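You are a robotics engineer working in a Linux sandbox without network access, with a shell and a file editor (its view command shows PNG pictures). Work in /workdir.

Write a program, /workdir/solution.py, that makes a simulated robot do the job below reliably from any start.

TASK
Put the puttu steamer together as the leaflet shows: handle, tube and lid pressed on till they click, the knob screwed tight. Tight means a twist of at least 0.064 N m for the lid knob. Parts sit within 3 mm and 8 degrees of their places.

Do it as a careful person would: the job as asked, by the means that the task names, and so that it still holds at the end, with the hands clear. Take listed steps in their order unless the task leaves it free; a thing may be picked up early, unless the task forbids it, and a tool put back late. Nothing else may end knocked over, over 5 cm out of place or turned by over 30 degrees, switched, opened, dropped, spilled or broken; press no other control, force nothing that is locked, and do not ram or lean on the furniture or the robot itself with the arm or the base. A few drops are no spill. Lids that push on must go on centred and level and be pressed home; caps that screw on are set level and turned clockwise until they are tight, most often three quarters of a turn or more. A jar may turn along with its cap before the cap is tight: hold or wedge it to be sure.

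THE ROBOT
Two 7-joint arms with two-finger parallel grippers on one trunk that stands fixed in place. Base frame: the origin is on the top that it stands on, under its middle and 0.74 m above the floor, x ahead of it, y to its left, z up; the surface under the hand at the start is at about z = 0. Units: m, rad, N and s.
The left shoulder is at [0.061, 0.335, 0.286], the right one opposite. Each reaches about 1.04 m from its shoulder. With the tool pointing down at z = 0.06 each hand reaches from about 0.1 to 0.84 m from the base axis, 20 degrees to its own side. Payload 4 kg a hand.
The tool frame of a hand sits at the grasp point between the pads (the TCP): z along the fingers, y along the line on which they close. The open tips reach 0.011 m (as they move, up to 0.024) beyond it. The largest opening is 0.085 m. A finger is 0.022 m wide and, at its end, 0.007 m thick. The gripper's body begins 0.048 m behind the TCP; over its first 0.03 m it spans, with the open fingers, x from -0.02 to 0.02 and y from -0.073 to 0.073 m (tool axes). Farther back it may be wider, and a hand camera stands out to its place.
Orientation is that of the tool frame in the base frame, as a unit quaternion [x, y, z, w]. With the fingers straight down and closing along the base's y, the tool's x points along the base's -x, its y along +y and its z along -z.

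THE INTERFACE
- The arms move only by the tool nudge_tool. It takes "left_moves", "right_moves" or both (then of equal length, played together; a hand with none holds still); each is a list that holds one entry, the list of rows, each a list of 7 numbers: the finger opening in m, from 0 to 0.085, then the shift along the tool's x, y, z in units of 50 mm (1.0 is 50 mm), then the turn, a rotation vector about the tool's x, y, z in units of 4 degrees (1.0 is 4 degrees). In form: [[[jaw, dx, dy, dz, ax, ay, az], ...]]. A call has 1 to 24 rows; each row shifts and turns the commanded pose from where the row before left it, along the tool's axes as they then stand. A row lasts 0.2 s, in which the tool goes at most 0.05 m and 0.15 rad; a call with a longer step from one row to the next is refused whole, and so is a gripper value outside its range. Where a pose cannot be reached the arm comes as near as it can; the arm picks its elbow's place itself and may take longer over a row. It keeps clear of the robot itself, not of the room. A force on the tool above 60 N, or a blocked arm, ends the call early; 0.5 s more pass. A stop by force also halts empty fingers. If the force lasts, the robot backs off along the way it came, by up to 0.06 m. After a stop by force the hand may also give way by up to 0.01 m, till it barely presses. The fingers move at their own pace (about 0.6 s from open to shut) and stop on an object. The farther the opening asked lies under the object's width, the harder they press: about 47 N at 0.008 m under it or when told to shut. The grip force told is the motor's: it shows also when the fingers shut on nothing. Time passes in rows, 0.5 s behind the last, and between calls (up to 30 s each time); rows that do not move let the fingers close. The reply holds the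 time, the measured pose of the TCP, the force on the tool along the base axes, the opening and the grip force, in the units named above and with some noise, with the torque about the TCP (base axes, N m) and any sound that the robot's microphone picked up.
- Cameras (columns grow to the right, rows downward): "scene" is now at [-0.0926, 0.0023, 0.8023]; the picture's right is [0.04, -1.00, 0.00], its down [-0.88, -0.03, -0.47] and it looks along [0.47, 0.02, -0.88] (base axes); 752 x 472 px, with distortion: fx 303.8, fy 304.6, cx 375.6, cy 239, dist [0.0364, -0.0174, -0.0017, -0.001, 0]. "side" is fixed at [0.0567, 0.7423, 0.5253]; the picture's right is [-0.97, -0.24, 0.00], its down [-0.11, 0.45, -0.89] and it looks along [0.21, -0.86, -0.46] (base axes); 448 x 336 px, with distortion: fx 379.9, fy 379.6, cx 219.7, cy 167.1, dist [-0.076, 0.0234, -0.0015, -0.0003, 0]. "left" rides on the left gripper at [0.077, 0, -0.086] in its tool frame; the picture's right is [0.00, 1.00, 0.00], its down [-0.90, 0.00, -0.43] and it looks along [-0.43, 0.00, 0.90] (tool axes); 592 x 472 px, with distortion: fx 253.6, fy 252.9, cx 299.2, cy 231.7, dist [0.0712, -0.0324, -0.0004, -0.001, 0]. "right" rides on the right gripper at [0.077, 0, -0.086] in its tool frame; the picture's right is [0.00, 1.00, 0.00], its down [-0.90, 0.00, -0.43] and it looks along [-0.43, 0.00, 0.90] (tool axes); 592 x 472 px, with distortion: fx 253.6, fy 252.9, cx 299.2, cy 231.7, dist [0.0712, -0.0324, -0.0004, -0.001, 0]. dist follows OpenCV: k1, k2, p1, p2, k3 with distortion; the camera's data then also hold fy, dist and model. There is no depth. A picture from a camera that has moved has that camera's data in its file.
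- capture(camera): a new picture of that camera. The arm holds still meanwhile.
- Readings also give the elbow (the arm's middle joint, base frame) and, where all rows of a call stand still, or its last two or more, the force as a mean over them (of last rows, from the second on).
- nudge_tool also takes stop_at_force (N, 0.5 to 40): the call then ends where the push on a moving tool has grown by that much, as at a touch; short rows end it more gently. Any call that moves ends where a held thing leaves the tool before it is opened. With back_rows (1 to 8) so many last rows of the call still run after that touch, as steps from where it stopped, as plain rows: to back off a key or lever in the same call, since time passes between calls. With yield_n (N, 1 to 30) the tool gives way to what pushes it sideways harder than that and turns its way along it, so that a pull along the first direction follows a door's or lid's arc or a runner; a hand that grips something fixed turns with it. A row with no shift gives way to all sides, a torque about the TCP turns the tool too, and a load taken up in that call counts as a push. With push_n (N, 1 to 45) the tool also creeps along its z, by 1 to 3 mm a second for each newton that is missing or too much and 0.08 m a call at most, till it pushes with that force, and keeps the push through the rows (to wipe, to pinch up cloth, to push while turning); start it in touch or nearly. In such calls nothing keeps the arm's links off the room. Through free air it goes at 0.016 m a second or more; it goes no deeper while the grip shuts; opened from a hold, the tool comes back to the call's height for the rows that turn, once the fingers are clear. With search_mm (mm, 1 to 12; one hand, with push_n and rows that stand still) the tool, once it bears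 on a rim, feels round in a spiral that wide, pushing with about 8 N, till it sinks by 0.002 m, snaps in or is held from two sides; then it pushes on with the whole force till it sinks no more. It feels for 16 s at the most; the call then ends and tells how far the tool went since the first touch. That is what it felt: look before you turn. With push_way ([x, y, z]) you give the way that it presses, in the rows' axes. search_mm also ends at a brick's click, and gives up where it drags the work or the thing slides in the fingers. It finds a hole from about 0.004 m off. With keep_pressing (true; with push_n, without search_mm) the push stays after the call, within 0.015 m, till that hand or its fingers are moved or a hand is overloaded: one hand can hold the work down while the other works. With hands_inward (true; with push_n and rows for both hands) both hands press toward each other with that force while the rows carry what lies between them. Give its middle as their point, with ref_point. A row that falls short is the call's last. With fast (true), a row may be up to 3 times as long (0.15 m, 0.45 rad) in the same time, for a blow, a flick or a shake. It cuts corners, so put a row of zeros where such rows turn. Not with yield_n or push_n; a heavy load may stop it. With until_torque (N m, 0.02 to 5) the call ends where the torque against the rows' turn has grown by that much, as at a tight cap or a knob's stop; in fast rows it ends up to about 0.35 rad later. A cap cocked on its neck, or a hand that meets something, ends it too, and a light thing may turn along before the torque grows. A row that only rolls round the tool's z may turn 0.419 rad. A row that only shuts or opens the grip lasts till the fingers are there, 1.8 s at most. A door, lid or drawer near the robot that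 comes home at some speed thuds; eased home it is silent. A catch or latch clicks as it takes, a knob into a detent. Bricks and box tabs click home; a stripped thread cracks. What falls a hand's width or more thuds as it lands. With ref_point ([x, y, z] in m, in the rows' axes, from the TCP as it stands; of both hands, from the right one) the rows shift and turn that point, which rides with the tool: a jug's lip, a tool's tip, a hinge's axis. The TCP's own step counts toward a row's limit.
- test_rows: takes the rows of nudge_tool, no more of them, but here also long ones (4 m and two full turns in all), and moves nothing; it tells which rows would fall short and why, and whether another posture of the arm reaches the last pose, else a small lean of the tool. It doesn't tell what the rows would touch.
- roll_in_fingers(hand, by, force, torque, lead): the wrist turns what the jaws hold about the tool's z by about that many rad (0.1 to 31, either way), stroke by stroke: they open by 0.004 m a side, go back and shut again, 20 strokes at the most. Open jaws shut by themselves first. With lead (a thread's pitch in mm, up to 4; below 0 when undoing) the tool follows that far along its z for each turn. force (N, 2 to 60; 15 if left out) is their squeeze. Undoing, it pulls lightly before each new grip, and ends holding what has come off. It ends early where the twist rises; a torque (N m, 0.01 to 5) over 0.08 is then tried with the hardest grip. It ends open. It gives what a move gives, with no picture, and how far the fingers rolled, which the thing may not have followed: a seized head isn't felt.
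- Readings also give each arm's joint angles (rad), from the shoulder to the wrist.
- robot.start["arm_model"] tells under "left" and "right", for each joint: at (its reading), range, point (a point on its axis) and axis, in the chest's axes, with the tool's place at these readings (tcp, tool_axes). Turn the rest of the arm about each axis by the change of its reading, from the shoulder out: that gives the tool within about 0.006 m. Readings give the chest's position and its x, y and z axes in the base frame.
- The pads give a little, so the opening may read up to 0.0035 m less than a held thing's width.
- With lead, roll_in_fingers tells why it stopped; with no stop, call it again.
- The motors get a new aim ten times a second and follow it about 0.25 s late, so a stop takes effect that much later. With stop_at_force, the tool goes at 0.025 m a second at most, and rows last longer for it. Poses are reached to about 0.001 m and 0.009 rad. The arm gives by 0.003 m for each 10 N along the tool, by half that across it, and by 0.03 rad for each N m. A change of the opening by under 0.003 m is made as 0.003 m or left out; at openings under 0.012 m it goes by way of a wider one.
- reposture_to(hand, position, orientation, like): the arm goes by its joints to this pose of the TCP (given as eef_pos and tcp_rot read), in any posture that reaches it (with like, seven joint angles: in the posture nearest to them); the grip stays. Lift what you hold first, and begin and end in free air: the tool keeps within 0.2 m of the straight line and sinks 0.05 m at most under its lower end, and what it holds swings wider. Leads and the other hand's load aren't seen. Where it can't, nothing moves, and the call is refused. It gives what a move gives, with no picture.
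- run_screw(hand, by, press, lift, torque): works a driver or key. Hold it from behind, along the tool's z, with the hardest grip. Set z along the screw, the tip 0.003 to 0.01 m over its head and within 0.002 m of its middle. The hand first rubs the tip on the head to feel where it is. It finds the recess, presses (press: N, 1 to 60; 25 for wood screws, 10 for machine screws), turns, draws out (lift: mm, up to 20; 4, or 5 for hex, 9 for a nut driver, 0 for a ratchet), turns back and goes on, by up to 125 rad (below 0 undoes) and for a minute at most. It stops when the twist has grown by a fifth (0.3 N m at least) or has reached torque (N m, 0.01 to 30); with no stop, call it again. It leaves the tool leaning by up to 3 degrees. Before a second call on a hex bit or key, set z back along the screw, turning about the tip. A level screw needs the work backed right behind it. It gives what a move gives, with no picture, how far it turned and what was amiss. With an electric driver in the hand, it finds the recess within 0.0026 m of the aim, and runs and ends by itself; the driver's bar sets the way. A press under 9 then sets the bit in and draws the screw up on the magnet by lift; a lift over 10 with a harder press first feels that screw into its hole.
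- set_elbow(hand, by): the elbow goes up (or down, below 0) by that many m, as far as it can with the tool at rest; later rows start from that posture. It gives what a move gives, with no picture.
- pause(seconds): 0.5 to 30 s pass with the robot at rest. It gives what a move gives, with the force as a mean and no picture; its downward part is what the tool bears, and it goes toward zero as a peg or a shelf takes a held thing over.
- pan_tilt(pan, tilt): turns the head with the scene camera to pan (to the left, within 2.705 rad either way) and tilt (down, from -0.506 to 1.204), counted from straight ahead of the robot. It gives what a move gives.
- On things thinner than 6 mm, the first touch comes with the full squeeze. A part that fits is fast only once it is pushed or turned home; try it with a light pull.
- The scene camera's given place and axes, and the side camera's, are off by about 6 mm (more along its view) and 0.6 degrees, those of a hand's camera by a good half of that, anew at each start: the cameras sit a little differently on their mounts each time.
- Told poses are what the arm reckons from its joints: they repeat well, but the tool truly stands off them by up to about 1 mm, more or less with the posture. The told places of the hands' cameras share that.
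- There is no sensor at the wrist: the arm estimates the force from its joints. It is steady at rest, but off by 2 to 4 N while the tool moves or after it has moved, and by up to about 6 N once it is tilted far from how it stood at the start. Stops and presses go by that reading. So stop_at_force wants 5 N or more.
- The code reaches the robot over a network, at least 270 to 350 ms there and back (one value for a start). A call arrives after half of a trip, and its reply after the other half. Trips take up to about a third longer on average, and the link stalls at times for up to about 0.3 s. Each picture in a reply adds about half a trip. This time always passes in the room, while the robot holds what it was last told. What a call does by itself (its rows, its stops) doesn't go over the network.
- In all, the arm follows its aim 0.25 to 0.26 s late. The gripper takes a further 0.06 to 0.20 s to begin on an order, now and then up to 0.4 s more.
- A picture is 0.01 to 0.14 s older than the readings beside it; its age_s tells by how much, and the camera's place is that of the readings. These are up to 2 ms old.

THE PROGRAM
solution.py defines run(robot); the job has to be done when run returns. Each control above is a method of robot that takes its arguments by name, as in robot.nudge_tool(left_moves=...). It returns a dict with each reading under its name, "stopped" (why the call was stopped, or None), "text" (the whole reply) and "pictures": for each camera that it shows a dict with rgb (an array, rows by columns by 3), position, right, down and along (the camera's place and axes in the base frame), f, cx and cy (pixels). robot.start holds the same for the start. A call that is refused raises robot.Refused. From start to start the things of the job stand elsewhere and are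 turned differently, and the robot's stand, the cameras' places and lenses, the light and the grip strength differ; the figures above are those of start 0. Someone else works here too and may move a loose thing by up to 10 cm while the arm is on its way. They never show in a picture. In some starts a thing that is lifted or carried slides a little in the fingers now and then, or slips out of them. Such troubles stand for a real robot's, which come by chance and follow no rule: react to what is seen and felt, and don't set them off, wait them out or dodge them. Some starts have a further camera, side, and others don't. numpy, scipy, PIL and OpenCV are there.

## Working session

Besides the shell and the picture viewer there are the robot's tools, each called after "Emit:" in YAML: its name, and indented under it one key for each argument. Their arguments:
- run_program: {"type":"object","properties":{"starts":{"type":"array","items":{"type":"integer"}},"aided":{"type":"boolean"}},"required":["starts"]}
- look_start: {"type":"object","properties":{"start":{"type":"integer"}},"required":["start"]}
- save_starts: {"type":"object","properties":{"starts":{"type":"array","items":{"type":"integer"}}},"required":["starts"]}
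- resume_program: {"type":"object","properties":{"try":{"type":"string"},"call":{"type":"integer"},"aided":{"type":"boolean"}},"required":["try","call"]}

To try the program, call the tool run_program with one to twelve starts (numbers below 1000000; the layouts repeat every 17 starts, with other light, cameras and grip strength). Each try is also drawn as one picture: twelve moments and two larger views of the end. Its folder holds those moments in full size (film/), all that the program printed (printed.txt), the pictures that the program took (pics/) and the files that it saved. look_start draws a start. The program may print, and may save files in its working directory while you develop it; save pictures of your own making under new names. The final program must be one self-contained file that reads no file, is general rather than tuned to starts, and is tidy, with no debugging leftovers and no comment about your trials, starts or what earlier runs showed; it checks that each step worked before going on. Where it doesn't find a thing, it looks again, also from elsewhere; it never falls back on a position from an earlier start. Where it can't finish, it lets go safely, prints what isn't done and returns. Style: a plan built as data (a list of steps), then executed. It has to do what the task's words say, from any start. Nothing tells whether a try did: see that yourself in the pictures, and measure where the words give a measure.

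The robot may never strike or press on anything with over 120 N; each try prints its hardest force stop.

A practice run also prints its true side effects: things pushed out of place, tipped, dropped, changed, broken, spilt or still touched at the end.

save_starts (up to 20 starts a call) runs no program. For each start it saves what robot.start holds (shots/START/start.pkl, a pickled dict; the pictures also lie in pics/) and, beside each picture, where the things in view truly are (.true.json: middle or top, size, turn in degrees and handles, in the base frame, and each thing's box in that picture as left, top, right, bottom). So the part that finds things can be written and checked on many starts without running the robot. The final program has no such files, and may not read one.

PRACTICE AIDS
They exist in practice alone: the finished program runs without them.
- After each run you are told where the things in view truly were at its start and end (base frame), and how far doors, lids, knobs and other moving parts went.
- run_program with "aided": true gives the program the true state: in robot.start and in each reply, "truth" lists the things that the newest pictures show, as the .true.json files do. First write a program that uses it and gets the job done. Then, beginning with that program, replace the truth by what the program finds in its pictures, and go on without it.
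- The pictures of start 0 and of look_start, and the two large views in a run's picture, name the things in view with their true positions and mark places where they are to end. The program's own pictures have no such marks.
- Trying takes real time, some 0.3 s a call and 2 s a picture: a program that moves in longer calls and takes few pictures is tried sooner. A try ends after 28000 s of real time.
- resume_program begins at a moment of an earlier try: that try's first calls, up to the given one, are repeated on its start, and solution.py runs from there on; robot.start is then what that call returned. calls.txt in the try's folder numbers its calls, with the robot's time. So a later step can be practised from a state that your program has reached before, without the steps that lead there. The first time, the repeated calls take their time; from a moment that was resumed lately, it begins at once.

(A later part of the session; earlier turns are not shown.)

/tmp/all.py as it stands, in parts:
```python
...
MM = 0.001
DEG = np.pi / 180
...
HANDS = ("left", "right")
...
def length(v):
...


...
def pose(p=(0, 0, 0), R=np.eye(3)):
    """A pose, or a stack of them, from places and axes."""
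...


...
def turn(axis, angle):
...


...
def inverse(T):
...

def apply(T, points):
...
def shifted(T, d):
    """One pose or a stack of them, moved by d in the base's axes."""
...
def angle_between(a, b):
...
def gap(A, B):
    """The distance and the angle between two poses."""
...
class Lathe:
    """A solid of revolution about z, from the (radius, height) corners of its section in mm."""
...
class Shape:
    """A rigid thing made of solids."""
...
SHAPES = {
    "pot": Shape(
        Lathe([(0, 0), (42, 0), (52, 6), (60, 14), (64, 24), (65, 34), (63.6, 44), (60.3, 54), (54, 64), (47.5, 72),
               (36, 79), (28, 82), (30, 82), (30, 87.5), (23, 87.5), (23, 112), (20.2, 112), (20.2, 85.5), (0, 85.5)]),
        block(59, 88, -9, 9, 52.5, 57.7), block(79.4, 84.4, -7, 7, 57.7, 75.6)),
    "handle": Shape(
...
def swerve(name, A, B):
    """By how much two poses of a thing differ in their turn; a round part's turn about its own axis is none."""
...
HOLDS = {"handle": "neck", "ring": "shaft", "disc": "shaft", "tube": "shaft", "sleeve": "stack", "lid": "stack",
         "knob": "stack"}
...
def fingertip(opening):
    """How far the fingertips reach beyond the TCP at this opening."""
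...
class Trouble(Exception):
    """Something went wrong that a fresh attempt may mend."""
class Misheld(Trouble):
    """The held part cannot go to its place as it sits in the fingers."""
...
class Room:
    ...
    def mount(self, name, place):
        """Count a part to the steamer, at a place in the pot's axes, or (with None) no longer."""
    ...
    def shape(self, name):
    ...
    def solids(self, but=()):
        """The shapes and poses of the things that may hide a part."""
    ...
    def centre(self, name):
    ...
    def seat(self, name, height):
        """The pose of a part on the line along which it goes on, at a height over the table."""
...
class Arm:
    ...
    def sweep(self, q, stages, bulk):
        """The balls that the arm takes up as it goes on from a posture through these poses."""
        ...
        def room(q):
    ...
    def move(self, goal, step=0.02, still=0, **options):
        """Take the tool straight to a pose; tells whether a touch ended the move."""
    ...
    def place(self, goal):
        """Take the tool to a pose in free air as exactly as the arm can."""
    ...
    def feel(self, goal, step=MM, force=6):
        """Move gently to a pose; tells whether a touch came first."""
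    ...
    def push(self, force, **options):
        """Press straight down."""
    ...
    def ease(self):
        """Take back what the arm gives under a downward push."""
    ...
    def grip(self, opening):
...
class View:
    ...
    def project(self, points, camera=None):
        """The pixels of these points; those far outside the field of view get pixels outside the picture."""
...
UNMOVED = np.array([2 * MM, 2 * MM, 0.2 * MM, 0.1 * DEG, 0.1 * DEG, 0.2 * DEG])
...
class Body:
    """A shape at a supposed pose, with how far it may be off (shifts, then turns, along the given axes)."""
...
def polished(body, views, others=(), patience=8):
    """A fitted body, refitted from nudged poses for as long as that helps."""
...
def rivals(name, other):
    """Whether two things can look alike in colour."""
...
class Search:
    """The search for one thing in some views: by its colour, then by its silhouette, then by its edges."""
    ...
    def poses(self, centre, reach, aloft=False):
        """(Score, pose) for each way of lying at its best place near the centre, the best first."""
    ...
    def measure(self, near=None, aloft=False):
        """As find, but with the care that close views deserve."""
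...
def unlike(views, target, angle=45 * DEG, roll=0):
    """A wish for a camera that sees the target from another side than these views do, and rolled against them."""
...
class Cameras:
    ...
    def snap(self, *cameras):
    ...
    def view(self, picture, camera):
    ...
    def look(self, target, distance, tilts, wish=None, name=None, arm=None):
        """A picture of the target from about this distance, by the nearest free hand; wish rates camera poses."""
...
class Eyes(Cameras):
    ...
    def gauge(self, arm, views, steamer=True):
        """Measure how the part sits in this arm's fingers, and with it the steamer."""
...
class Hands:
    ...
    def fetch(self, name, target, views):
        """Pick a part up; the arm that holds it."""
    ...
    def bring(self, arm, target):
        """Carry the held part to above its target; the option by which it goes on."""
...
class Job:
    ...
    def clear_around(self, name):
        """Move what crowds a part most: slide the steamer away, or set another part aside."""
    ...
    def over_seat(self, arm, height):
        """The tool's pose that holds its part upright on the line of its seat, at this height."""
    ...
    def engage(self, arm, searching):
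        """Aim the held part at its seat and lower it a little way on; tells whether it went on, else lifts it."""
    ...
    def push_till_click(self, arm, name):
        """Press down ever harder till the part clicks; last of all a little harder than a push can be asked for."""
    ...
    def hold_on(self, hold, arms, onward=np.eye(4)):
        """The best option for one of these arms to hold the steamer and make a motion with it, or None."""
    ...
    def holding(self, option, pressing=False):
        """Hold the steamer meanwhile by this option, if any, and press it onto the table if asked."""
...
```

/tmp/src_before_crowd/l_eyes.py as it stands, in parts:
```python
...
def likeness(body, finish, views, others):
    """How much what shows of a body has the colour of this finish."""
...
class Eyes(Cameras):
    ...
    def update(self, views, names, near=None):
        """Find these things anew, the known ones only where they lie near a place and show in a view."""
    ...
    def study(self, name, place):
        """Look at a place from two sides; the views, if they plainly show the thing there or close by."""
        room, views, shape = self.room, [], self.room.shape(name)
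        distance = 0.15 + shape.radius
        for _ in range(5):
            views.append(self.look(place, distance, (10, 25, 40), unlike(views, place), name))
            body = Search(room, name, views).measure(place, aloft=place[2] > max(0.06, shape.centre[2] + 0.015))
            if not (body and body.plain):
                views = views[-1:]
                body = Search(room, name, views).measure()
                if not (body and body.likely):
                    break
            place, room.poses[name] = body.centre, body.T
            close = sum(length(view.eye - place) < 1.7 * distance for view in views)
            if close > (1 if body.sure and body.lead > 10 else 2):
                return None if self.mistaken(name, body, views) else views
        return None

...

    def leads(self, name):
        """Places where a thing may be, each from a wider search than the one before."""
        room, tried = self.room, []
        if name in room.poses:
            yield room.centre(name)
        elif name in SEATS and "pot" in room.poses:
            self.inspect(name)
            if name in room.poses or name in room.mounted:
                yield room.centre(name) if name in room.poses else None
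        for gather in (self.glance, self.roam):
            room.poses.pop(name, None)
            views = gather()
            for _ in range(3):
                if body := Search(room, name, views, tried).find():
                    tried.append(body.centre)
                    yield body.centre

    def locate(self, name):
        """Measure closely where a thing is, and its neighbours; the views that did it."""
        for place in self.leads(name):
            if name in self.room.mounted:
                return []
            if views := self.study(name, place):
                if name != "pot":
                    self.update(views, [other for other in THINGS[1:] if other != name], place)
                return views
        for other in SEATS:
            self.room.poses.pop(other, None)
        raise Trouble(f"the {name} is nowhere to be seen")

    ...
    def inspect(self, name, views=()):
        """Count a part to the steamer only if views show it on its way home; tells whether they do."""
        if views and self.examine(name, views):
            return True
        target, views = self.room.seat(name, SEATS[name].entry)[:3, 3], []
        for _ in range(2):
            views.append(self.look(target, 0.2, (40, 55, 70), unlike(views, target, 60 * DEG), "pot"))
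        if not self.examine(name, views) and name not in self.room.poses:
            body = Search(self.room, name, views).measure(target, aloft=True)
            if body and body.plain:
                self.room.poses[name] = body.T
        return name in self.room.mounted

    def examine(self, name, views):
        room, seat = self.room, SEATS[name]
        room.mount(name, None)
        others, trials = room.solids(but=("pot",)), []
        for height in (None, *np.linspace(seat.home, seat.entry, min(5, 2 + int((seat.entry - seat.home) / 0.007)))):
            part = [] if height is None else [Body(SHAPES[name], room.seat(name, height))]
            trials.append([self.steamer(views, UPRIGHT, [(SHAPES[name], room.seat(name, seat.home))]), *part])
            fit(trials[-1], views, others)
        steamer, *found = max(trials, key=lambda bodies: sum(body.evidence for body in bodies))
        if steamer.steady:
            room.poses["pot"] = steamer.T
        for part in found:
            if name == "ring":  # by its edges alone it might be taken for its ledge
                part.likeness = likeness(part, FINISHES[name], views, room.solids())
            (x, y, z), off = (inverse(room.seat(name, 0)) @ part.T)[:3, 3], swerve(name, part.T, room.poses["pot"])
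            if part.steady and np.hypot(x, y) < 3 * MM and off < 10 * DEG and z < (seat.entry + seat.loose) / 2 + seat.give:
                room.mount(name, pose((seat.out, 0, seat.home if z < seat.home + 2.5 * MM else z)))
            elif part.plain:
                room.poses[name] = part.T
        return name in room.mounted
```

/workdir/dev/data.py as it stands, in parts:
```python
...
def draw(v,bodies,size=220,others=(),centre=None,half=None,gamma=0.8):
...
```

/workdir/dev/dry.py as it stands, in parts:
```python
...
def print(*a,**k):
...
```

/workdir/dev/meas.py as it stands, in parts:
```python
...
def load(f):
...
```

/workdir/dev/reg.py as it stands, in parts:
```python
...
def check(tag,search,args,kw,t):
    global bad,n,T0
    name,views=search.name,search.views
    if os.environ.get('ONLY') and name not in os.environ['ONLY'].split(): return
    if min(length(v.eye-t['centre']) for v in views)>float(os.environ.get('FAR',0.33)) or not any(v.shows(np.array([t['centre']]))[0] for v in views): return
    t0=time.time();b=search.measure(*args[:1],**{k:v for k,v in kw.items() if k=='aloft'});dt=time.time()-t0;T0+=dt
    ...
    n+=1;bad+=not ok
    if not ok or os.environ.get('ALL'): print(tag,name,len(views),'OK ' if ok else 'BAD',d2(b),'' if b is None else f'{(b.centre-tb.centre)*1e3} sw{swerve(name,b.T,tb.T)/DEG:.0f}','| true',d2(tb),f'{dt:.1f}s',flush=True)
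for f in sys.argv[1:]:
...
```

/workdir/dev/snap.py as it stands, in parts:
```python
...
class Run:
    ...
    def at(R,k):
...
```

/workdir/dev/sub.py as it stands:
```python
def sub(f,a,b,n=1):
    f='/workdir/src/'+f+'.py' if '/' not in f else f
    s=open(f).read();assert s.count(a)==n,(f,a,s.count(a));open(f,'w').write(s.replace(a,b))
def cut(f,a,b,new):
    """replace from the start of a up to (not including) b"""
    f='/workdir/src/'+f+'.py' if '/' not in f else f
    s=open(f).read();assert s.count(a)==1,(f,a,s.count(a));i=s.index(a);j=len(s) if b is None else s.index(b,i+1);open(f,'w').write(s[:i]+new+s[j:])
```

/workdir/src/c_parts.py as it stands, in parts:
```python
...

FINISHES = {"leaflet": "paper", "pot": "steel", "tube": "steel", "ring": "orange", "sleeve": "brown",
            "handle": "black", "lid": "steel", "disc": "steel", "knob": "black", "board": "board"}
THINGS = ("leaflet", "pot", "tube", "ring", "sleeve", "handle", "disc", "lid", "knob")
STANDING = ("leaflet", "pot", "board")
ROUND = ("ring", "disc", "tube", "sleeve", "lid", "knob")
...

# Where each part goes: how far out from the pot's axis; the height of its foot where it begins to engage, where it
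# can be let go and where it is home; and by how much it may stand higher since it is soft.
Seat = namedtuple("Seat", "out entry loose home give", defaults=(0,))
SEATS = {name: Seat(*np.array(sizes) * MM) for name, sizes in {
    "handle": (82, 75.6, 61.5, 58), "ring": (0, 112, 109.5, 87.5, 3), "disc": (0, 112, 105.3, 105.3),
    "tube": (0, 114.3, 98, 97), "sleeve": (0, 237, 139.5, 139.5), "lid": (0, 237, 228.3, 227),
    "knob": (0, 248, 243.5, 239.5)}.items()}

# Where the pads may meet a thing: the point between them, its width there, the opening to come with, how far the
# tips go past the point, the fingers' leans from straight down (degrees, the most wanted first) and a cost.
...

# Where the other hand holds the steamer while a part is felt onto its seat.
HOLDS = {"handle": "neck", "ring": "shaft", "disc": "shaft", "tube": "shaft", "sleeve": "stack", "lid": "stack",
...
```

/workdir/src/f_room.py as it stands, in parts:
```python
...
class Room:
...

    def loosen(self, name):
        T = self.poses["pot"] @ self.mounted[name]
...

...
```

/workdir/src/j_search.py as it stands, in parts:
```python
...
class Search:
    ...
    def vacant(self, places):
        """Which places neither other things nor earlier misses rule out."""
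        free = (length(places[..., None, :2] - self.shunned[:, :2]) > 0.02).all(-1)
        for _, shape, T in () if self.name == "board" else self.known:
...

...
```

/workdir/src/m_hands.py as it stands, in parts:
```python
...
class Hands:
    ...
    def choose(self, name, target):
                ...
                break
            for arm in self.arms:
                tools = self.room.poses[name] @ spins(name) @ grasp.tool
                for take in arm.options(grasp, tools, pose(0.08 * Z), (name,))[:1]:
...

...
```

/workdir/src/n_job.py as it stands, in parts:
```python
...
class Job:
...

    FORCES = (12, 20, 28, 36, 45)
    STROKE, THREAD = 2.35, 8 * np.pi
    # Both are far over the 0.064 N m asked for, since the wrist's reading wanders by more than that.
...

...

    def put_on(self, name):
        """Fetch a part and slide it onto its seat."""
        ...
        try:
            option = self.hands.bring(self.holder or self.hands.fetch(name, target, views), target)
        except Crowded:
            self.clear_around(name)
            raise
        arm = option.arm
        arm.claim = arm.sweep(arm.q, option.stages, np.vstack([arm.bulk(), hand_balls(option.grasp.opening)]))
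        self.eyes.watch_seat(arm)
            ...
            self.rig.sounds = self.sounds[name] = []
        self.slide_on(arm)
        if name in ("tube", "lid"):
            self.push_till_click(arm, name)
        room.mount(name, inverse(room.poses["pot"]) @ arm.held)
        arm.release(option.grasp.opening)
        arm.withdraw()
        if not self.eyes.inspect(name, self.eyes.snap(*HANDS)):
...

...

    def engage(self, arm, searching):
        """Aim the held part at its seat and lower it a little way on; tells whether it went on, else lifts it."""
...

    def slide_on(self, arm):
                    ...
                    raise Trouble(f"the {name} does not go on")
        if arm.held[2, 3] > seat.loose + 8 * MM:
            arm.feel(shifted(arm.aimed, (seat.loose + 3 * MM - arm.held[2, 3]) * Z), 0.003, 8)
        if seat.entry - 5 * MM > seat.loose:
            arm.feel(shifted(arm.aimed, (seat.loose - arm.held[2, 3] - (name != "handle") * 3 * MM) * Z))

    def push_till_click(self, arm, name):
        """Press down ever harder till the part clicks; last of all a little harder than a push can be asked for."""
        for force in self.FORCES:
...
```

```bash
cd /workdir && export OMP_NUM_THREADS=1 OPENBLAS_NUM_THREADS=1; cat > /tmp/t1.py <<'EOF'
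exec(open('/workdir/dev/snap.py').read())
R=Run('033_start30')
for n,name,k,r in R.replies:
    if n in (112,113,117,118,119,122,123,127,128,138,139,140,144,145,146) and 'left_eef_pos' in r:
        print(n,name,len(k.get('left_moves',[[]])[0]),{a:b for a,b in k.items() if a in('stop_at_force','push_n')},np.round(np.array(r['left_eef_pos'])*1e3,1),r['left_ft_force'],r['left_torque'],(r['stopped'] or '')[:150])
import re
print()
for folder in sorted(glob.glob('/workdir/runs/03[123]_*')):
    R=Run(folder.split('/')[-1]);prev={}
    out=[]
    for n,name,k,r in R.replies:
        for h in HANDS:
            if h+'_moves' in k and 'stop_at_force' in k and 'changed by' in (r['stopped'] or ''):
                row=re.search(r'row (\d+)',r['stopped']).group(1)
                out.append(f"{n}:{k['stop_at_force']}N r{row}/{len(k[h+'_moves'][0])} dz{(r[h+'_eef_pos'][2]-prev[h][2])*1e3:.1f} F{r[h+'_ft_force'][2]-prev[h+'F'][2]:.1f}")
        for h in HANDS:
            if h+'_eef_pos' in r: prev[h]=r[h+'_eef_pos'];prev[h+'F']=r[h+'_ft_force']
    print(folder[-11:],' | '.join(o for o in out if ':28N' not in o))
EOF
python /tmp/t1.py
```

```text
113 nudge_tool 4 {} [225.  -96.3 112.3] [-0.7, 0.2, -0.9] [0.03, -0.15, 0.02] 
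117 nudge_tool 1 {} [225.2 -96.3 109.3] [-0.2, 0.6, -0.8] [0.04, 0.03, -0.13] 
118 nudge_tool 9 {'stop_at_force': 5} [224.8 -97.  107.6] [-0.6, -0.2, -0.9] [-0.02, -0.04, -0.15] stopped in row 6 (left hand): the force on the tool changed by as much as was asked; the commanded pose now lies on the row's line, as far along as th
119 pause 0 {} [225.  -96.9 107.9] [-0.6, 0.2, -0.8] [-0.01, -0.03, -0.16] 
122 nudge_tool 1 {} [225.3 -96.3 122.4] [-1.1, -0.7, -0.9] [0.19, -0.2, -0.12] 
123 nudge_tool 1 {} [224.7 -95.8 112. ] [-1.6, -0.1, -1.0] [0.04, -0.23, -0.33] 
127 nudge_tool 1 {} [224.7 -95.5 109. ] [-0.8, 1.0, -1.3] [-0.04, -0.21, -0.25] 
128 nudge_tool 9 {'stop_at_force': 5} [224.5 -96.1 107.8] [-0.3, -0.2, -0.3] [-0.06, 0.03, -0.15] stopped in row 6 (left hand): the force on the tool changed by as much as was asked; the commanded pose now lies on the row's line, as far along as th
138 nudge_tool 9 {'stop_at_force': 5} [224.2 -95.6 108.3] [0.1, -0.1, -0.7] [0.04, -0.01, -0.15] stopped in row 6 (left hand): the force on the tool changed by as much as was asked; the commanded pose now lies on the row's line, as far along as th
139 nudge_tool 4 {'push_n': 9} [226.3 -95.3  82.5] [-1.5, -1.0, 7.1] [0.11, 0.1, -0.15] 
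140 nudge_tool 1 {} [226.1 -95.3  82.5] [-2.4, -0.5, 4.6] [0.05, 0.08, -0.13] 
144 nudge_tool 3 {} [226.4 -94.5 139.1] [0.4, 0.9, -4.1] [-0.43, -0.04, -0.21] 
145 reposture_to 0 {} [429.2  68.7 309.2] [-1.4, 1.3, -5.2] [-0.26, -0.37, -0.08] 
146 reposture_to 0 {} [455.  323.  467.7] [0.2, -0.3, -1.5] [-0.01, -0.08, 0.01] 

031_start34 118:6N r16/18 dz-10.9 F-0.7 | 250:6N r5/5 dz-0.7 F0.2 | 295:6N r6/6 dz-1.1 F0.3 | 347:6N r6/6 dz-1.6 F0.3 | 397:6N r8/8 dz-2.8 F0.2
/031_start4 243:6N r17/18 dz-11.0 F0.3 | 399:6N r5/5 dz-1.6 F0.6 | 447:6N r6/7 dz-2.4 F1.9 | 534:6N r4/5 dz-0.4 F0.9 | 575:6N r7/7 dz-1.4 F1.4 | 623:5N r8/8 dz-3.9 F0.9
032_start19 153:6N r15/18 dz-10.2 F-0.3 | 285:6N r6/6 dz-1.7 F0.8 | 331:6N r6/6 dz-1.6 F1.8 | 386:6N r7/7 dz-2.9 F-1.4 | 437:6N r8/8 dz-3.6 F1.7
032_start22 276:6N r16/18 dz-11.5 F-0.8 | 414:6N r6/6 dz-2.2 F1.2 | 460:6N r6/7 dz-2.0 F1.9 | 513:6N r5/6 dz-1.7 F0.2 | 561:5N r7/9 dz-3.7 F0.7 | 575:6N r8/8 dz-3.1 F1.7
032_start25 138:6N r15/18 dz-11.6 F1.7 | 261:6N r6/6 dz-2.1 F0.4 | 305:6N r6/6 dz-2.1 F1.2 | 360:6N r6/6 dz-1.3 F-0.3 | 404:6N r8/8 dz-3.0 F1.6
032_start26 141:6N r18/22 dz-13.7 F-2.7 | 224:6N r15/18 dz-11.0 F1.0 | 342:6N r6/6 dz-2.0 F0.6 | 391:6N r6/6 dz-2.1 F1.9 | 444:6N r6/6 dz-1.4 F-0.8 | 496:6N r6/7 dz-2.1 F2.7
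032_start28 145:6N r14/18 dz-10.7 F0.7 | 198:5N r5/6 dz-0.9 F1.1 | 209:5N r5/6 dz-1.3 F1.2 | 219:5N r5/6 dz-0.5 F0.3 | 233:5N r3/5 dz0.2 F-5.6 | 257:6N r15/22 dz-11.6 F0.7 | 425:6N r7/7 dz-3.0 F1.5 | 521:6N r5/5 dz-1.5 F1.2 | 602:6N r7/7 dz-2.7 F1.0 | 651:5N r8/8 dz-6.5 F-0.3
032_start31 232:6N r17/18 dz-12.3 F2.2 | 334:6N r17/18 dz-12.0 F-0.4 | 384:6N r16/18 dz-12.5 F1.3
032_start33 141:6N r16/18 dz-10.3 F0.5 | 201:5N r6/6 dz-3.1 F-0.1 | 268:5N r9/9 dz-4.7 F-3.9 | 283:6N r6/6 dz-1.8 F0.7 | 340:6N r6/6 dz-1.7 F1.4 | 391:6N r6/6 dz-1.7 F0.6 | 443:6N r7/8 dz-3.4 F0.8
032_start40 141:6N r16/18 dz-11.1 F0.9 | 264:6N r6/6 dz-1.4 F1.0 | 336:6N r6/6 dz-2.1 F1.9 | 387:6N r5/5 dz-0.8 F0.1 | 435:6N r8/8 dz-3.3 F0.4 | 481:5N r8/8 dz-7.7 F-6.9
033_start20 111:6N r14/18 dz-11.3 F-0.3 | 238:6N r5/5 dz-0.7 F0.0 | 284:6N r6/6 dz-1.8 F2.3 | 337:6N r6/6 dz-1.1 F0.5 | 387:6N r8/8 dz-3.3 F0.4
033_start24 125:6N r15/18 dz-10.7 F-0.8 | 278:6N r8/8 dz-3.9 F1.2 | 319:6N r5/6 dz-2.3 F2.7 | 374:6N r6/6 dz-1.3 F0.6 | 419:6N r6/7 dz-2.7 F3.0
033_start27 140:6N r16/18 dz-11.4 F-0.8 | 270:6N r5/6 dz-0.4 F0.0 | 338:6N r6/6 dz-1.9 F2.0 | 387:6N r6/6 dz-1.3 F0.9 | 428:5N r9/9 dz-5.2 F0.6 | 442:6N r8/9 dz-3.2 F1.7
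033_start29 130:6N r13/18 dz-11.5 F1.1 | 429:6N r6/6 dz-1.1 F1.5 | 494:6N r6/6 dz-1.3 F1.0 | 573:6N r6/7 dz-2.5 F1.2
033_start30 81:6N r16/22 dz-12.6 F1.1 | 118:5N r6/9 dz-1.7 F-0.1 | 128:5N r6/9 dz-1.2 F1.0 | 138:5N r6/9 dz-0.6 F0.0 | 262:6N r16/22 dz-12.6 F-1.9
033_start32 76:6N r15/22 dz-11.7 F0.6 | 144:6N r16/18 dz-11.7 F-0.3 | 270:6N r7/7 dz-2.0 F0.6 | 316:6N r5/6 dz-0.8 F1.2 | 366:6N r6/7 dz-1.6 F1.7 | 419:6N r7/8 dz-3.0 F1.6
033_start42 180:6N r15/18 dz-11.6 F-0.9 | 336:6N r7/7 dz-2.2 F0.3 | 382:6N r6/6 dz-1.8 F2.7 | 459:6N r5/5 dz-0.5 F1.5 | 500:6N r7/7 dz-2.6 F1.7
033_start48 75:6N r16/22 dz-11.1 F0.1 | 145:6N r15/18 dz-11.5 F0.9 | 275:6N r6/6 dz-2.1 F0.9 | 322:6N r7/7 dz-2.6 F1.3 | 388:6N r7/7 dz-1.7 F0.5 | 433:6N r7/8 dz-3.5 F2.3
```

```bash
cd /workdir && export OMP_NUM_THREADS=1 OPENBLAS_NUM_THREADS=1; cat > /tmp/t2.py <<'EOF'
exec(open('/workdir/dev/snap.py').read())
R=Run('033_start30');ims=[]
for k in (35,37,40):
    j,s,a=R.at(k);arm,views=a[:2]
    print(k,{n:(s['truth'][n]['centre'],s['truth'][n]['tilt'],s['truth'][n]['yaw']) for n in('pot','handle')})
    try: j.eyes.gauge(arm,views)
    except Trouble as e: print(e)
    p=Body(SHAPES['handle'],arm.held);q=Body(j.room.steamer,j.room.poses['pot'])
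    if k!=37:
        for v in views:
            c=v.project(j.room.seat('handle',0.075)[:3,3][None])[0]
            ims.append(draw(v,[p,q],480,[],centre=c,half=90))
Image.fromarray(np.vstack([np.hstack(ims[:2]),np.hstack(ims[2:])])).save('/tmp/a.png')
EOF
python /tmp/t2.py
```

```text
35 {'pot': ([0.23, -0.022, 0.056], 0, -94.0), 'handle': ([0.221, -0.137, 0.09], 3, -95.0)}
37 {'pot': ([0.23, -0.021, 0.056], 0, -94.0), 'handle': ([0.221, -0.137, 0.091], 2, -95.0)}
40 {'pot': ([0.227, -0.018, 0.061], 10, -92.0), 'handle': ([0.225, -0.136, 0.054], 10, -91.0)}
the handle or the steamer is not where it was
```

View /tmp/a.png

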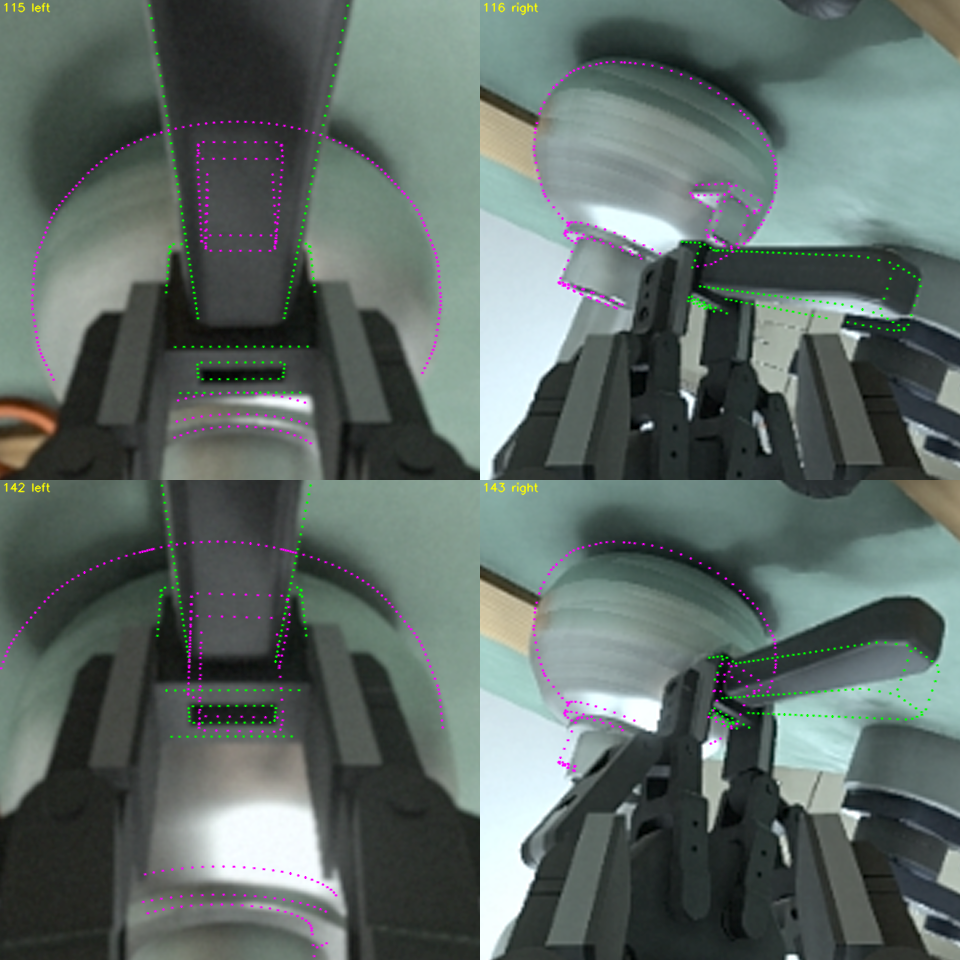

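```bash
cd /workdir && export OMP_NUM_THREADS=1 OPENBLAS_NUM_THREADS=1; cat > dev/gaug.py <<'EOF'
"""Gauge on recorded views, with and without polishing; errors of the part's foot against the seat."""
exec(open('/workdir/dev/snap.py').read())
_fit=fit;last=[]
def fit(bodies,*a,**k):
    _fit(bodies,*a,**k);last[:]=bodies
names=sys.argv[1].split(',')
for folder in sys.argv[2:]:
    R=Run(folder)
    for k,s in enumerate(R.snaps):
        if s['what']!='gauge' or s['kw']: continue
        l=s['loads'][HANDS.index(s['args'][0][1])]
        if l[0] not in names: continue
        j,s,a=R.at(k);arm,views=a[:2];name=l[0];t=s['truth'][name]
        try: j.eyes.gauge(arm,views)
        except Trouble: continue
        part,pot=last
        t0=time.time();p=polished(part,views,j.room.solids(),6);dt=time.time()-t0
        f=lambda b:f"s{b.support:.2f} ev{b.evidence:.0f} e{np.round((b.centre-t['centre'])*1e3,1)} tilt{angle_between(b.T[:3,2],Z)/DEG:.1f}/{t['tilt']}"
        d=(p.T[:3,3]-part.T[:3,3])*1e3
        print(folder[1:3],folder[9:],k,name,f(part),*(['=>',f(p),'foot',np.round(d,1),f'{dt:.1f}s'] if p.evidence>part.evidence+8 else []),flush=True)
EOF
(timeout 570 python dev/gaug.py handle $(ls runs | grep "^033" ) > /tmp/g1.txt & timeout 570 python dev/gaug.py handle $(ls runs | grep "^03[12]") > /tmp/g2.txt; wait); cat /tmp/g1.txt /tmp/g2.txt | sed 's/  */ /g'
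```

```text
33 20 27 handle s0.46 ev211 e[-0.7 -0.2 0.3] tilt0.6/1 => s0.48 ev249 e[0.5 0. 0.6] tilt0.5/1 foot [1.1 0.2 0.4] 0.3s
33 20 28 handle s0.44 ev208 e[-0.5 0.1 0.9] tilt0.8/1
33 20 29 handle s0.46 ev220 e[-0.8 -0.9 -0.5] tilt0.3/1 => s0.48 ev253 e[ 0.5 -0.6 -0.1] tilt0.6/1 foot [1.2 0.3 0.6] 0.3s
33 24 27 handle s0.44 ev139 e[0.5 0.5 1. ] tilt0.6/1 => s0.50 ev202 e[-0.1 0.2 0.7] tilt0.7/1 foot [-0.6 -0.4 -0.4] 0.3s
33 24 28 handle s0.44 ev136 e[-0.1 0.5 0.3] tilt0.0/1
33 24 29 handle s0.49 ev174 e[ 0.3 -0.3 0.8] tilt0.2/1
33 27 28 handle s0.49 ev173 e[0.7 1.4 0.6] tilt0.5/3
33 27 29 handle s0.49 ev167 e[ 0.5 1.2 -0.4] tilt0.6/2
33 27 30 handle s0.47 ev142 e[ 0.3 0.6 -0.7] tilt0.1/3 => s0.48 ev150 e[-0. 0.8 -1.3] tilt0.1/3 foot [-0.3 0.2 -0.6] 0.2s
33 29 27 handle s0.58 ev291 e[-0.3 0.6 1.3] tilt11.9/12 => s0.65 ev355 e[-0.1 -0.1 0.3] tilt12.0/12 foot [ 0.1 -0.7 -0.9] 0.2s
33 29 28 handle s0.64 ev342 e[-0.5 -0.4 -0.3] tilt0.3/0 => s0.66 ev358 e[-0.5 -0.6 -0.5] tilt0.3/0 foot [ 0. -0.2 -0.2] 0.2s
33 29 29 handle s0.65 ev358 e[-0.5 -0.7 -0.5] tilt0.2/0
33 30 34 handle s0.44 ev175 e[ 0.5 -1.5 2.7] tilt1.5/1
33 30 35 handle s0.44 ev199 e[ 1.1 -2. 2.4] tilt0.6/3 => s0.46 ev224 e[ 1.1 -1.9 2.4] tilt0.5/3 foot [ 0.1 0.1 -0.1] 0.2s
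33 30 36 handle s0.46 ev221 e[ 1.1 -1.9 2.5] tilt0.4/2 => s0.47 ev245 e[ 1.1 -1.9 2.5] tilt0.4/2 foot [ 0.1 0. -0. ] 0.2s
33 30 37 handle s0.43 ev180 e[ 0.6 -1.8 1.9] tilt0.3/2 => s0.46 ev230 e[ 0.6 -1.7 1.9] tilt0.2/2 foot [ 0. 0.1 -0.2] 0.2s
33 30 38 handle s0.43 ev183 e[ 1.4 -2.1 2.6] tilt0.3/1 => s0.46 ev219 e[ 1.5 -2.1 2.8] tilt0.4/1 foot [0.1 0. 0.1] 0.2s
33 30 39 handle s0.42 ev171 e[ 0.8 -2.1 1.6] tilt0.3/2 => s0.45 ev212 e[ 0.9 -2. 1.7] tilt0.2/2 foot [ 0. 0. -0.1] 0.2s
33 32 36 handle s0.38 ev101 e[-2.1 -0.6 -0.1] tilt1.1/2 => s0.40 ev120 e[-2.4 -0.6 -0.5] tilt0.9/2 foot [-0.3 -0. -0.2] 0.4s
33 32 37 handle s0.43 ev149 e[-1. -0.9 1.4] tilt0.2/1
33 32 38 handle s0.43 ev156 e[-1.1 -0.6 0.5] tilt0.3/1
33 42 41 handle s0.52 ev211 e[ 0. -0.5 1.1] tilt0.3/1 => s0.54 ev229 e[-0.1 -0.7 1.1] tilt0.4/1 foot [-0.1 -0.2 -0.1] 0.3s
33 42 42 handle s0.64 ev325 e[-0.1 -0.2 0.6] tilt0.3/1 => s0.66 ev341 e[-0.2 -0.3 0.5] tilt0.4/1 foot [-0.1 -0.2 -0.2] 0.3s
33 42 43 handle s0.59 ev269 e[-0.3 -0.6 0.1] tilt0.2/1 => s0.62 ev296 e[-0.5 -1. 0.2] tilt0.3/1 foot [-0.2 -0.4 0. ] 0.3s
33 48 33 handle s0.37 ev89 e[0. 0.3 0.4] tilt1.2/1 => s0.40 ev129 e[-0.4 -0.2 1. ] tilt1.0/1 foot [-0.4 -0.5 0.4] 0.3s
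33 48 34 handle s0.39 ev121 e[ 0.5 -0.5 0.7] tilt0.1/1 => s0.44 ev179 e[ 0.4 -0.6 0.9] tilt0.2/1 foot [-0. -0. 0.5] 0.3s
33 48 35 handle s0.40 ev128 e[ 0.5 -0.4 1. ] tilt0.1/1 => s0.42 ev153 e[ 0.6 -0.2 1. ] tilt0.2/1 foot [0.1 0.2 0.1] 0.3s
31 34 26 handle s0.45 ev174 e[0. 0.4 0.3] tilt0.7/1
31 34 27 handle s0.42 ev164 e[0.4 0.1 1.2] tilt0.2/1
31 34 28 handle s0.41 ev140 e[0.1 0.2 0.5] tilt0.3/1 => s0.42 ev155 e[1.1 3.2 2.5] tilt0.5/1 foot [1.1 3. 2.1] 0.3s
31 4 58 handle s0.43 ev114 e[ 0.6 -0.2 0.1] tilt1.4/2 => s0.46 ev144 e[ 0.5 -0.2 0.3] tilt1.5/2 foot [-0.1 -0. 0.3] 0.3s
31 4 59 handle s0.47 ev192 e[ 0.4 -0.6 1.4] tilt0.7/1 => s0.48 ev212 e[ 0.4 -0.4 1.4] tilt0.7/1 foot [-0. 0.2 -0.1] 0.2s
31 4 60 handle s0.43 ev147 e[0.2 0.4 0.9] tilt0.7/1 => s0.46 ev180 e[0. 0.2 0.7] tilt0.7/1 foot [-0.2 -0.2 -0.2] 0.3s
32 19 33 handle s0.47 ev229 e[0.1 0.6 0.2] tilt1.5/2 => s0.48 ev237 e[-0.1 0.5 0.1] tilt1.6/2 foot [-0.3 -0. 0. ] 0.2s
32 19 34 handle s0.48 ev234 e[-0.4 0.7 0.4] tilt0.8/1 => s0.50 ev250 e[-0.7 0.3 0.1] tilt1.0/1 foot [-0.3 -0.4 -0.1] 0.2s
32 19 35 handle s0.46 ev202 e[-0.6 0.2 0.8] tilt1.2/2 => s0.47 ev215 e[-0.7 0.1 0.6] tilt1.3/2 foot [-0.2 -0. -0.1] 0.2s
32 22 57 handle s0.51 ev261 e[0.4 1. 0.7] tilt0.3/0 => s0.52 ev294 e[0.6 1. 0.8] tilt0.4/0 foot [0.2 0. 0. ] 0.2s
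32 22 58 handle s0.53 ev312 e[1.1 0.6 1.4] tilt0.5/0
32 22 59 handle s0.51 ev293 e[0.8 0.9 1.6] tilt0.2/1
32 25 30 handle s0.52 ev203 e[-0.5 -0.2 0.3] tilt0.5/1
32 25 31 handle s0.51 ev181 e[ 0. -0.4 0.8] tilt0.5/1 => s0.54 ev214 e[-0.1 -0.4 0.2] tilt0.3/1 foot [-0.1 -0. -0.3] 0.2s
32 25 32 handle s0.49 ev160 e[0. 0.2 0.2] tilt0.3/1 => s0.51 ev185 e[-0.1 0.2 -0.2] tilt0.2/1 foot [-0.1 0. -0.4] 0.2s
32 26 46 handle s0.41 ev101 e[0.8 0.2 0. ] tilt0.2/0 => s0.41 ev111 e[0.5 0.5 0.1] tilt0.2/0 foot [-0.2 0.3 0.2] 0.3s
32 26 47 handle s0.50 ev180 e[ 0.3 -0.2 1.2] tilt0.4/1
32 26 48 handle s0.50 ev186 e[1. 0.3 0.4] tilt0.4/1
32 28 29 handle s0.51 ev241 e[ 0. -1.4 -1.8] tilt6.9/7 => s0.53 ev268 e[-0.1 -1.6 -2.3] tilt6.9/7 foot [ 0. -0.3 -0.4] 0.2s
32 28 30 handle s0.54 ev278 e[ 0.6 -0.9 -0.3] tilt1.0/1 => s0.56 ev298 e[ 0.6 -1.9 -1.8] tilt1.4/1 foot [ 0. -1.1 -1.2] 0.2s
32 28 31 handle s0.50 ev242 e[ 1.1 -0.4 0.3] tilt0.4/1 => s0.53 ev256 e[ 1.1 -1.5 -1.4] tilt1.1/1 foot [ 0.1 -1.2 -1.1] 0.2s
32 31 27 handle s0.39 ev125 e[-0.1 -0.1 4.1] tilt0.1/179 => s0.40 ev137 e[-0. -0. 4.1] tilt0.2/179 foot [0.1 0.1 0.1] 0.2s
32 31 28 handle s0.39 ev124 e[0.4 0.5 3.8] tilt1.8/179
32 31 29 handle s0.41 ev143 e[0.1 0.4 3.9] tilt0.5/179
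32 33 27 handle s0.42 ev118 e[ 0.3 -0.1 0. ] tilt0.2/0
32 33 28 handle s0.41 ev116 e[0.2 0.5 1.1] tilt0.5/1 => s0.45 ev163 e[0.2 0.6 0.4] tilt0.5/1 foot [ 0.2 0.2 -0.7] 0.3s
32 33 29 handle s0.39 ev96 e[-0.2 -0.4 0.3] tilt0.5/1 => s0.43 ev145 e[-0.4 0.2 -0.4] tilt0.4/1 foot [ 0. 0.6 -0.8] 0.5s
32 40 30 handle s0.43 ev184 e[-0. 0. 0.2] tilt0.1/1
32 40 31 handle s0.52 ev288 e[ 0. -0.3 0.3] tilt1.0/1 => s0.54 ev310 e[-0.6 -0.3 0. ] tilt1.0/1 foot [-0.6 -0. -0.3] 0.2s
32 40 32 handle s0.53 ev289 e[-0.3 -0.7 0.2] tilt1.0/1 => s0.55 ev313 e[-0.7 -0.8 -0.4] tilt1.1/1 foot [-0.5 -0. -0.5] 0.2s
```

```bash
cd /workdir && cat > /tmp/e4.py <<'EOF'
from sub import *
# --- seats
cut('c_parts','# Where each part goes','# Where the pads may meet','''# Where each part goes: how far out from the pot's axis; the height of its foot where it begins to engage, where it
# counts as on, where it can be let go and where it is home; and by how much it may stand higher since it is soft.
Seat = namedtuple("Seat", "out entry on loose home give", defaults=(0,))
SEATS = {name: Seat(*np.array(sizes) * MM) for name, sizes in {
    "handle": (82, 75.6, 71.5, 61.5, 58), "ring": (0, 112, 113.8, 109.5, 87.5, 3), "disc": (0, 112, 108.6, 105.3, 105.3),
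    "tube": (0, 114.3, 107, 98, 97), "sleeve": (0, 237, 143, 139.5, 139.5), "lid": (0, 237, 232.6, 228.3, 227),
    "knob": (0, 248, 245.8, 243.5, 239.5)}.items()}

''')
sub('c_parts','''FINISHES = {''','''# Only its stem tells the disc from the rim of the neck.
STEM = Shape(Lathe([(0, 12), (6, 12), (6, 25), (0, 25)]))

FINISHES = {''')
sub('c_parts','"handle", "disc", "lid", "knob")\nSTANDING','"handle", "lid", "disc", "knob")\nSTANDING')
sub('c_parts','# Where the other hand holds the steamer while a part is felt onto its seat.','# Where a hand can hold the steamer while a part has its turn.')
sub('f_room','''    def loosen(self, name):''','''    def mount_if_on(self, name, T):
        """Count a part to the steamer if at this pose it is on its way home; tells whether it is."""
        seat, (x, y, z) = SEATS[name], (inverse(self.seat(name, 0)) @ T)[:3, 3]
        if np.hypot(x, y) < 3 * MM and swerve(name, T, self.poses["pot"]) < 10 * DEG and seat.home - 4 * MM < z < seat.on:
            self.mount(name, pose((seat.out, 0, seat.home if z < seat.home + 2.5 * MM else z)))
        return name in self.mounted

    def loosen(self, name):''')
# --- eyes
cut('l_eyes','''        room, views, shape = self.room, [], self.room.shape(name)''','''    def leads(self''','''        room, shape = self.room, self.room.shape(name)
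        lead, taken, views, distance = place, [], [], 0.15 + shape.radius
        for _ in range(5):
            taken.append(self.look(place, distance, (10, 25, 40), unlike(views, place), name))
            views.append(taken[-1])
            body = Search(room, name, views).measure(place, aloft=place[2] > max(0.06, shape.centre[2] + 0.015))
            if not (body and body.plain):
                views = views[-1:]
                body = Search(room, name, views).measure()
                if not (body and body.likely):
                    break
            place, room.poses[name] = body.centre, body.T
            close = sum(length(view.eye - place) < 1.7 * distance for view in views)
            if close > (1 if body.sure and body.lead > 10 else 2):
                if self.mistaken(name, place, views, body.evidence):
                    return None
                room.poses[name] = body.T
                return views
        self.mistaken(name, lead, taken[:2], 0)
        return None

    def mistaken(self, name, place, views, evidence):
        """Forget a part, and tell whether a like one fits its place with more evidence; that one is noted there."""
        room = self.room
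        if name == "pot":
            return False
        room.poses.pop(name, None)
        for other in SEATS:
            if other not in (name, *room.mounted) and rivals(name, other) and (
                    abs(SHAPES[other].radius - SHAPES[name].radius) < 16 * MM):
                rival = Search(room, other, views).measure(place)
                if rival and length(rival.centre - place) < 0.018 and rival.evidence > evidence:
                    room.poses[other] = rival.T
                    return True
        return False

''')
sub('l_eyes','''                if name != "pot":
                    self.update(views''','''                if name != "pot" and not self.room.mount_if_on(name, self.room.poses[name]):
                    self.update(views''')
sub('l_eyes','''            body = Search(self.room, name, views).measure(target, aloft=True)
            if body and body.plain:
''','''            body = Search(self.room, name, views).measure(target, aloft=True)
            if body and self.told_apart(name, body, views).plain:
''')
cut('l_eyes','''        for part in found:''',None,'''        for part in found:
            if not (self.told_apart(name, part, views).steady and room.mount_if_on(name, part.T)) and part.plain:
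                room.poses[name] = part.T
        return name in room.mounted

    def told_apart(self, name, body, views):
        """A body at the neck, rated by what tells it from the neck itself: the ring's colour, the disc's stem."""
        if name == "ring":
            body.likeness = likeness(body, FINISHES[name], views, self.room.solids())
        if name == "disc":
            fit([stem := Body(STEM, body.T, UNMOVED / 10)], views, self.room.solids(but=("pot",)), (2,))
            body.likeness = stem.support
        return body
''')
sub('j_search','self.shunned[:, :2]) > 0.02)','self.shunned[:, :2]) > 0.035)')
# --- hands
sub('m_hands','''            for arm in self.arms:
                tools = self.room.poses[name] @ spins''','''            for arm in (arm for arm in self.arms if arm.claim is None):
                tools = self.room.poses[name] @ spins''')
# --- job
cut('n_job','''        try:
            option = self.hands.bring(self.holder or''','''        arm = option.arm
        arm.claim = arm.sweep(arm.q, option.stages, np''','''        option = self.hands.bring(self.holder or self.pick_up(name, target, views), target)
''')
sub('n_job','''    def put_on(self, name):''','''    def pick_up(self, name, target, views):
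        """Fetch a part; the pot is held if the handle has to come off its tab, where it would jam."""
        on_tab = name == "handle" and length((self.room.poses[name] - self.room.seat(name, 0))[:2, 3]) < 0.015
        try:
            with self.holding(on_tab and self.hold_on("neck", self.rig.arms)):
                return self.hands.fetch(name, target, views)
        except Crowded:
            self.clear_around(name)
            raise

    def put_on(self, name):''')
sub('n_job','''        self.slide_on(arm)
        if name in ("tube", "lid"):
            self.push_till_click(arm, name)
''','''        try:
            self.slide_on(arm)
        except Trouble:  # a part that has gone on is let go, since it might lift the steamer with it
            if not arm.load or arm.held[2, 3] > seat.entry - 3 * MM:
                raise
''')
cut('n_job','''    def engage(self, arm, searching):''','''        if arm.held[2, 3] > seat.loose + 8 * MM:''','''    def engage(self, arm, aside=(0, 0), searching=False):
        """Aim the held part at its seat, or so many mm aside, and lower it a little way on; else lift it and tell."""
        name, seat = arm.load.name, SEATS[arm.load.name]
        engaged = max(seat.entry - 5 * MM, seat.loose)
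        passed = (seat.entry + engaged) / 2 + seat.give
        aside = self.room.poses["pot"][:3, :2] @ aside * MM
        if gap(arm.tool, self.over_seat(arm, seat.entry))[1] > 15 * DEG:
            raise Trouble(f"the {name} has turned in the fingers")
        arm.move(self.over_seat(arm, seat.entry + 6 * MM), 0.01)
        self.eyes.gauge(arm, self.eyes.snap(*HANDS))
        arm.place(shifted(self.over_seat(arm, seat.entry + 3 * MM), aside))
        arm.feel(shifted(self.over_seat(arm, engaged), aside), force=5)
        if searching and arm.held[2, 3] > passed:
            arm.push(9, search_mm=3)
            arm.ease()
        with contextlib.suppress(Trouble):
            self.eyes.gauge(arm, self.eyes.snap(*HANDS))
        x, y, z = (inverse(self.room.seat(name, 0)) @ arm.held)[:3, 3]
        if np.hypot(x, y) < (2 if name == "ring" else 6) * MM and z < passed:
            return True
        arm.move(shifted(arm.aimed, 0.014 * Z))
        if name == "ring" and apply(arm.grasp.tool, fingertip(arm.width) * Z)[2] < 0:
            raise Misheld("the fingertips stand out under the ring")
        return False

    def find_way_on(self, arm):
        """Engage the held part; if it keeps meeting the rim, feel for the way. Tells whether it went on."""
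        if arm.load.name == "handle":  # a search would tip the pot
            return any(self.engage(arm, aside) for aside in self.PROBES)
        if any(self.engage(arm) for _ in range(2)):
            return True
        with self.holding(self.hold_on(HOLDS[arm.load.name], [arm.other])):
            return any(self.engage(arm, searching=True) for _ in range(2))

    def slide_on(self, arm):
        """Lower the held part onto its seat; the tube and the lid are pressed on in the same grip."""
        name, seat = arm.load.name, SEATS[arm.load.name]
        if not self.find_way_on(arm):
            raise Trouble(f"the {name} does not go on")
''')
sub('n_job','''(name != "handle") * 3 * MM) * Z))
''','''(name != "handle") * 3 * MM) * Z))
        if name in ("tube", "lid"):
            self.push_till_click(arm, name)
''')
sub('n_job','''    STROKE, THREAD =''','''    PROBES = ((0, 0), (1.2, 0), (-1.2, 0), (0, 1.2), (0, -1.2), (2.4, 0), (-2.4, 0))
    STROKE, THREAD =''')
EOF
PYTHONPATH=dev python /tmp/e4.py; sed -n '/def leads/,/def stirs/p' src/l_eyes.py; grep -h "search_mm" runs/0{28,29,30,31,32,33}_*/log.txt | cut -c1-260
```

```text
    def leads(self, name):
        """Places where a thing may be, each from a wider search than the one before."""
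        room, tried = self.room, []
        if name in room.poses:
            yield room.centre(name)
        elif name in SEATS and "pot" in room.poses:
            self.inspect(name)
            if name in room.poses or name in room.mounted:
                yield room.centre(name) if name in room.poses else None
        for gather in (self.glance, self.roam):
            room.poses.pop(name, None)
            views = gather()
            for _ in range(3):
                if body := Search(room, name, views, tried).find():
                    tried.append(body.centre)
                    yield body.centre

    def locate(self, name):
        """Measure closely where a thing is, and its neighbours; the views that did it."""
        for place in self.leads(name):
            if name in self.room.mounted:
                return []
            if views := self.study(name, place):
                if name != "pot" and not self.room.mount_if_on(name, self.room.poses[name]):
                    self.update(views, [other for other in THINGS[1:] if other != name], place)
                return views
        for other in SEATS:
            self.room.poses.pop(other, None)
        raise Trouble(f"the {name} is nowhere to be seen")

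    def stirs(self, name, before):
357  655   > nudge_tool left {'push_n': 9, 'search_mm': 3} z 199.5 F [-0.3 -1.2 -3.2] w 51.6 {'stopped': 'stopped in row 4 (left hand): it sank and bears again, or is held from two sides; the commanded pose is now the measured one', 'the left tool went since t
415  750   > nudge_tool left {'push_n': 9, 'search_mm': 3} z 199.4 F [-0.3  0.5 -2.9] w 51.6 {'stopped': 'stopped in row 4 (left hand): it sank and bears again, or is held from two sides; the commanded pose is now the measured one', 'the left tool went since t
472  844   > nudge_tool left {'push_n': 9, 'search_mm': 3} z 199.0 F [-0.9 -0.1 -2.4] w 51.6 {'stopped': 'stopped in row 4 (left hand): it sank and bears again, or is held from two sides; the commanded pose is now the measured one', 'the left tool went since t
220  439   > nudge_tool left {'push_n': 9, 'search_mm': 3} z 136.8 F [ 1.8 -2.6  6.2] w 8.0 {'the left tool went since the first touch': [-0.001, 0.0016, 0.0002]}
234  470   > nudge_tool left {'push_n': 9, 'search_mm': 3} z 135.6 F [-1.8 -0.5  7.1] w 8.0 {'the left tool went since the first touch': [0.0079, 0.0024, -0.0007]}
139  304   > nudge_tool left {'push_n': 9, 'search_mm': 3} z 82.5 F [-1.5 -1.   7.1] w 26.0 {'the left tool went since the first touch': [0.0022, 0.0009, -0.007]}
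```

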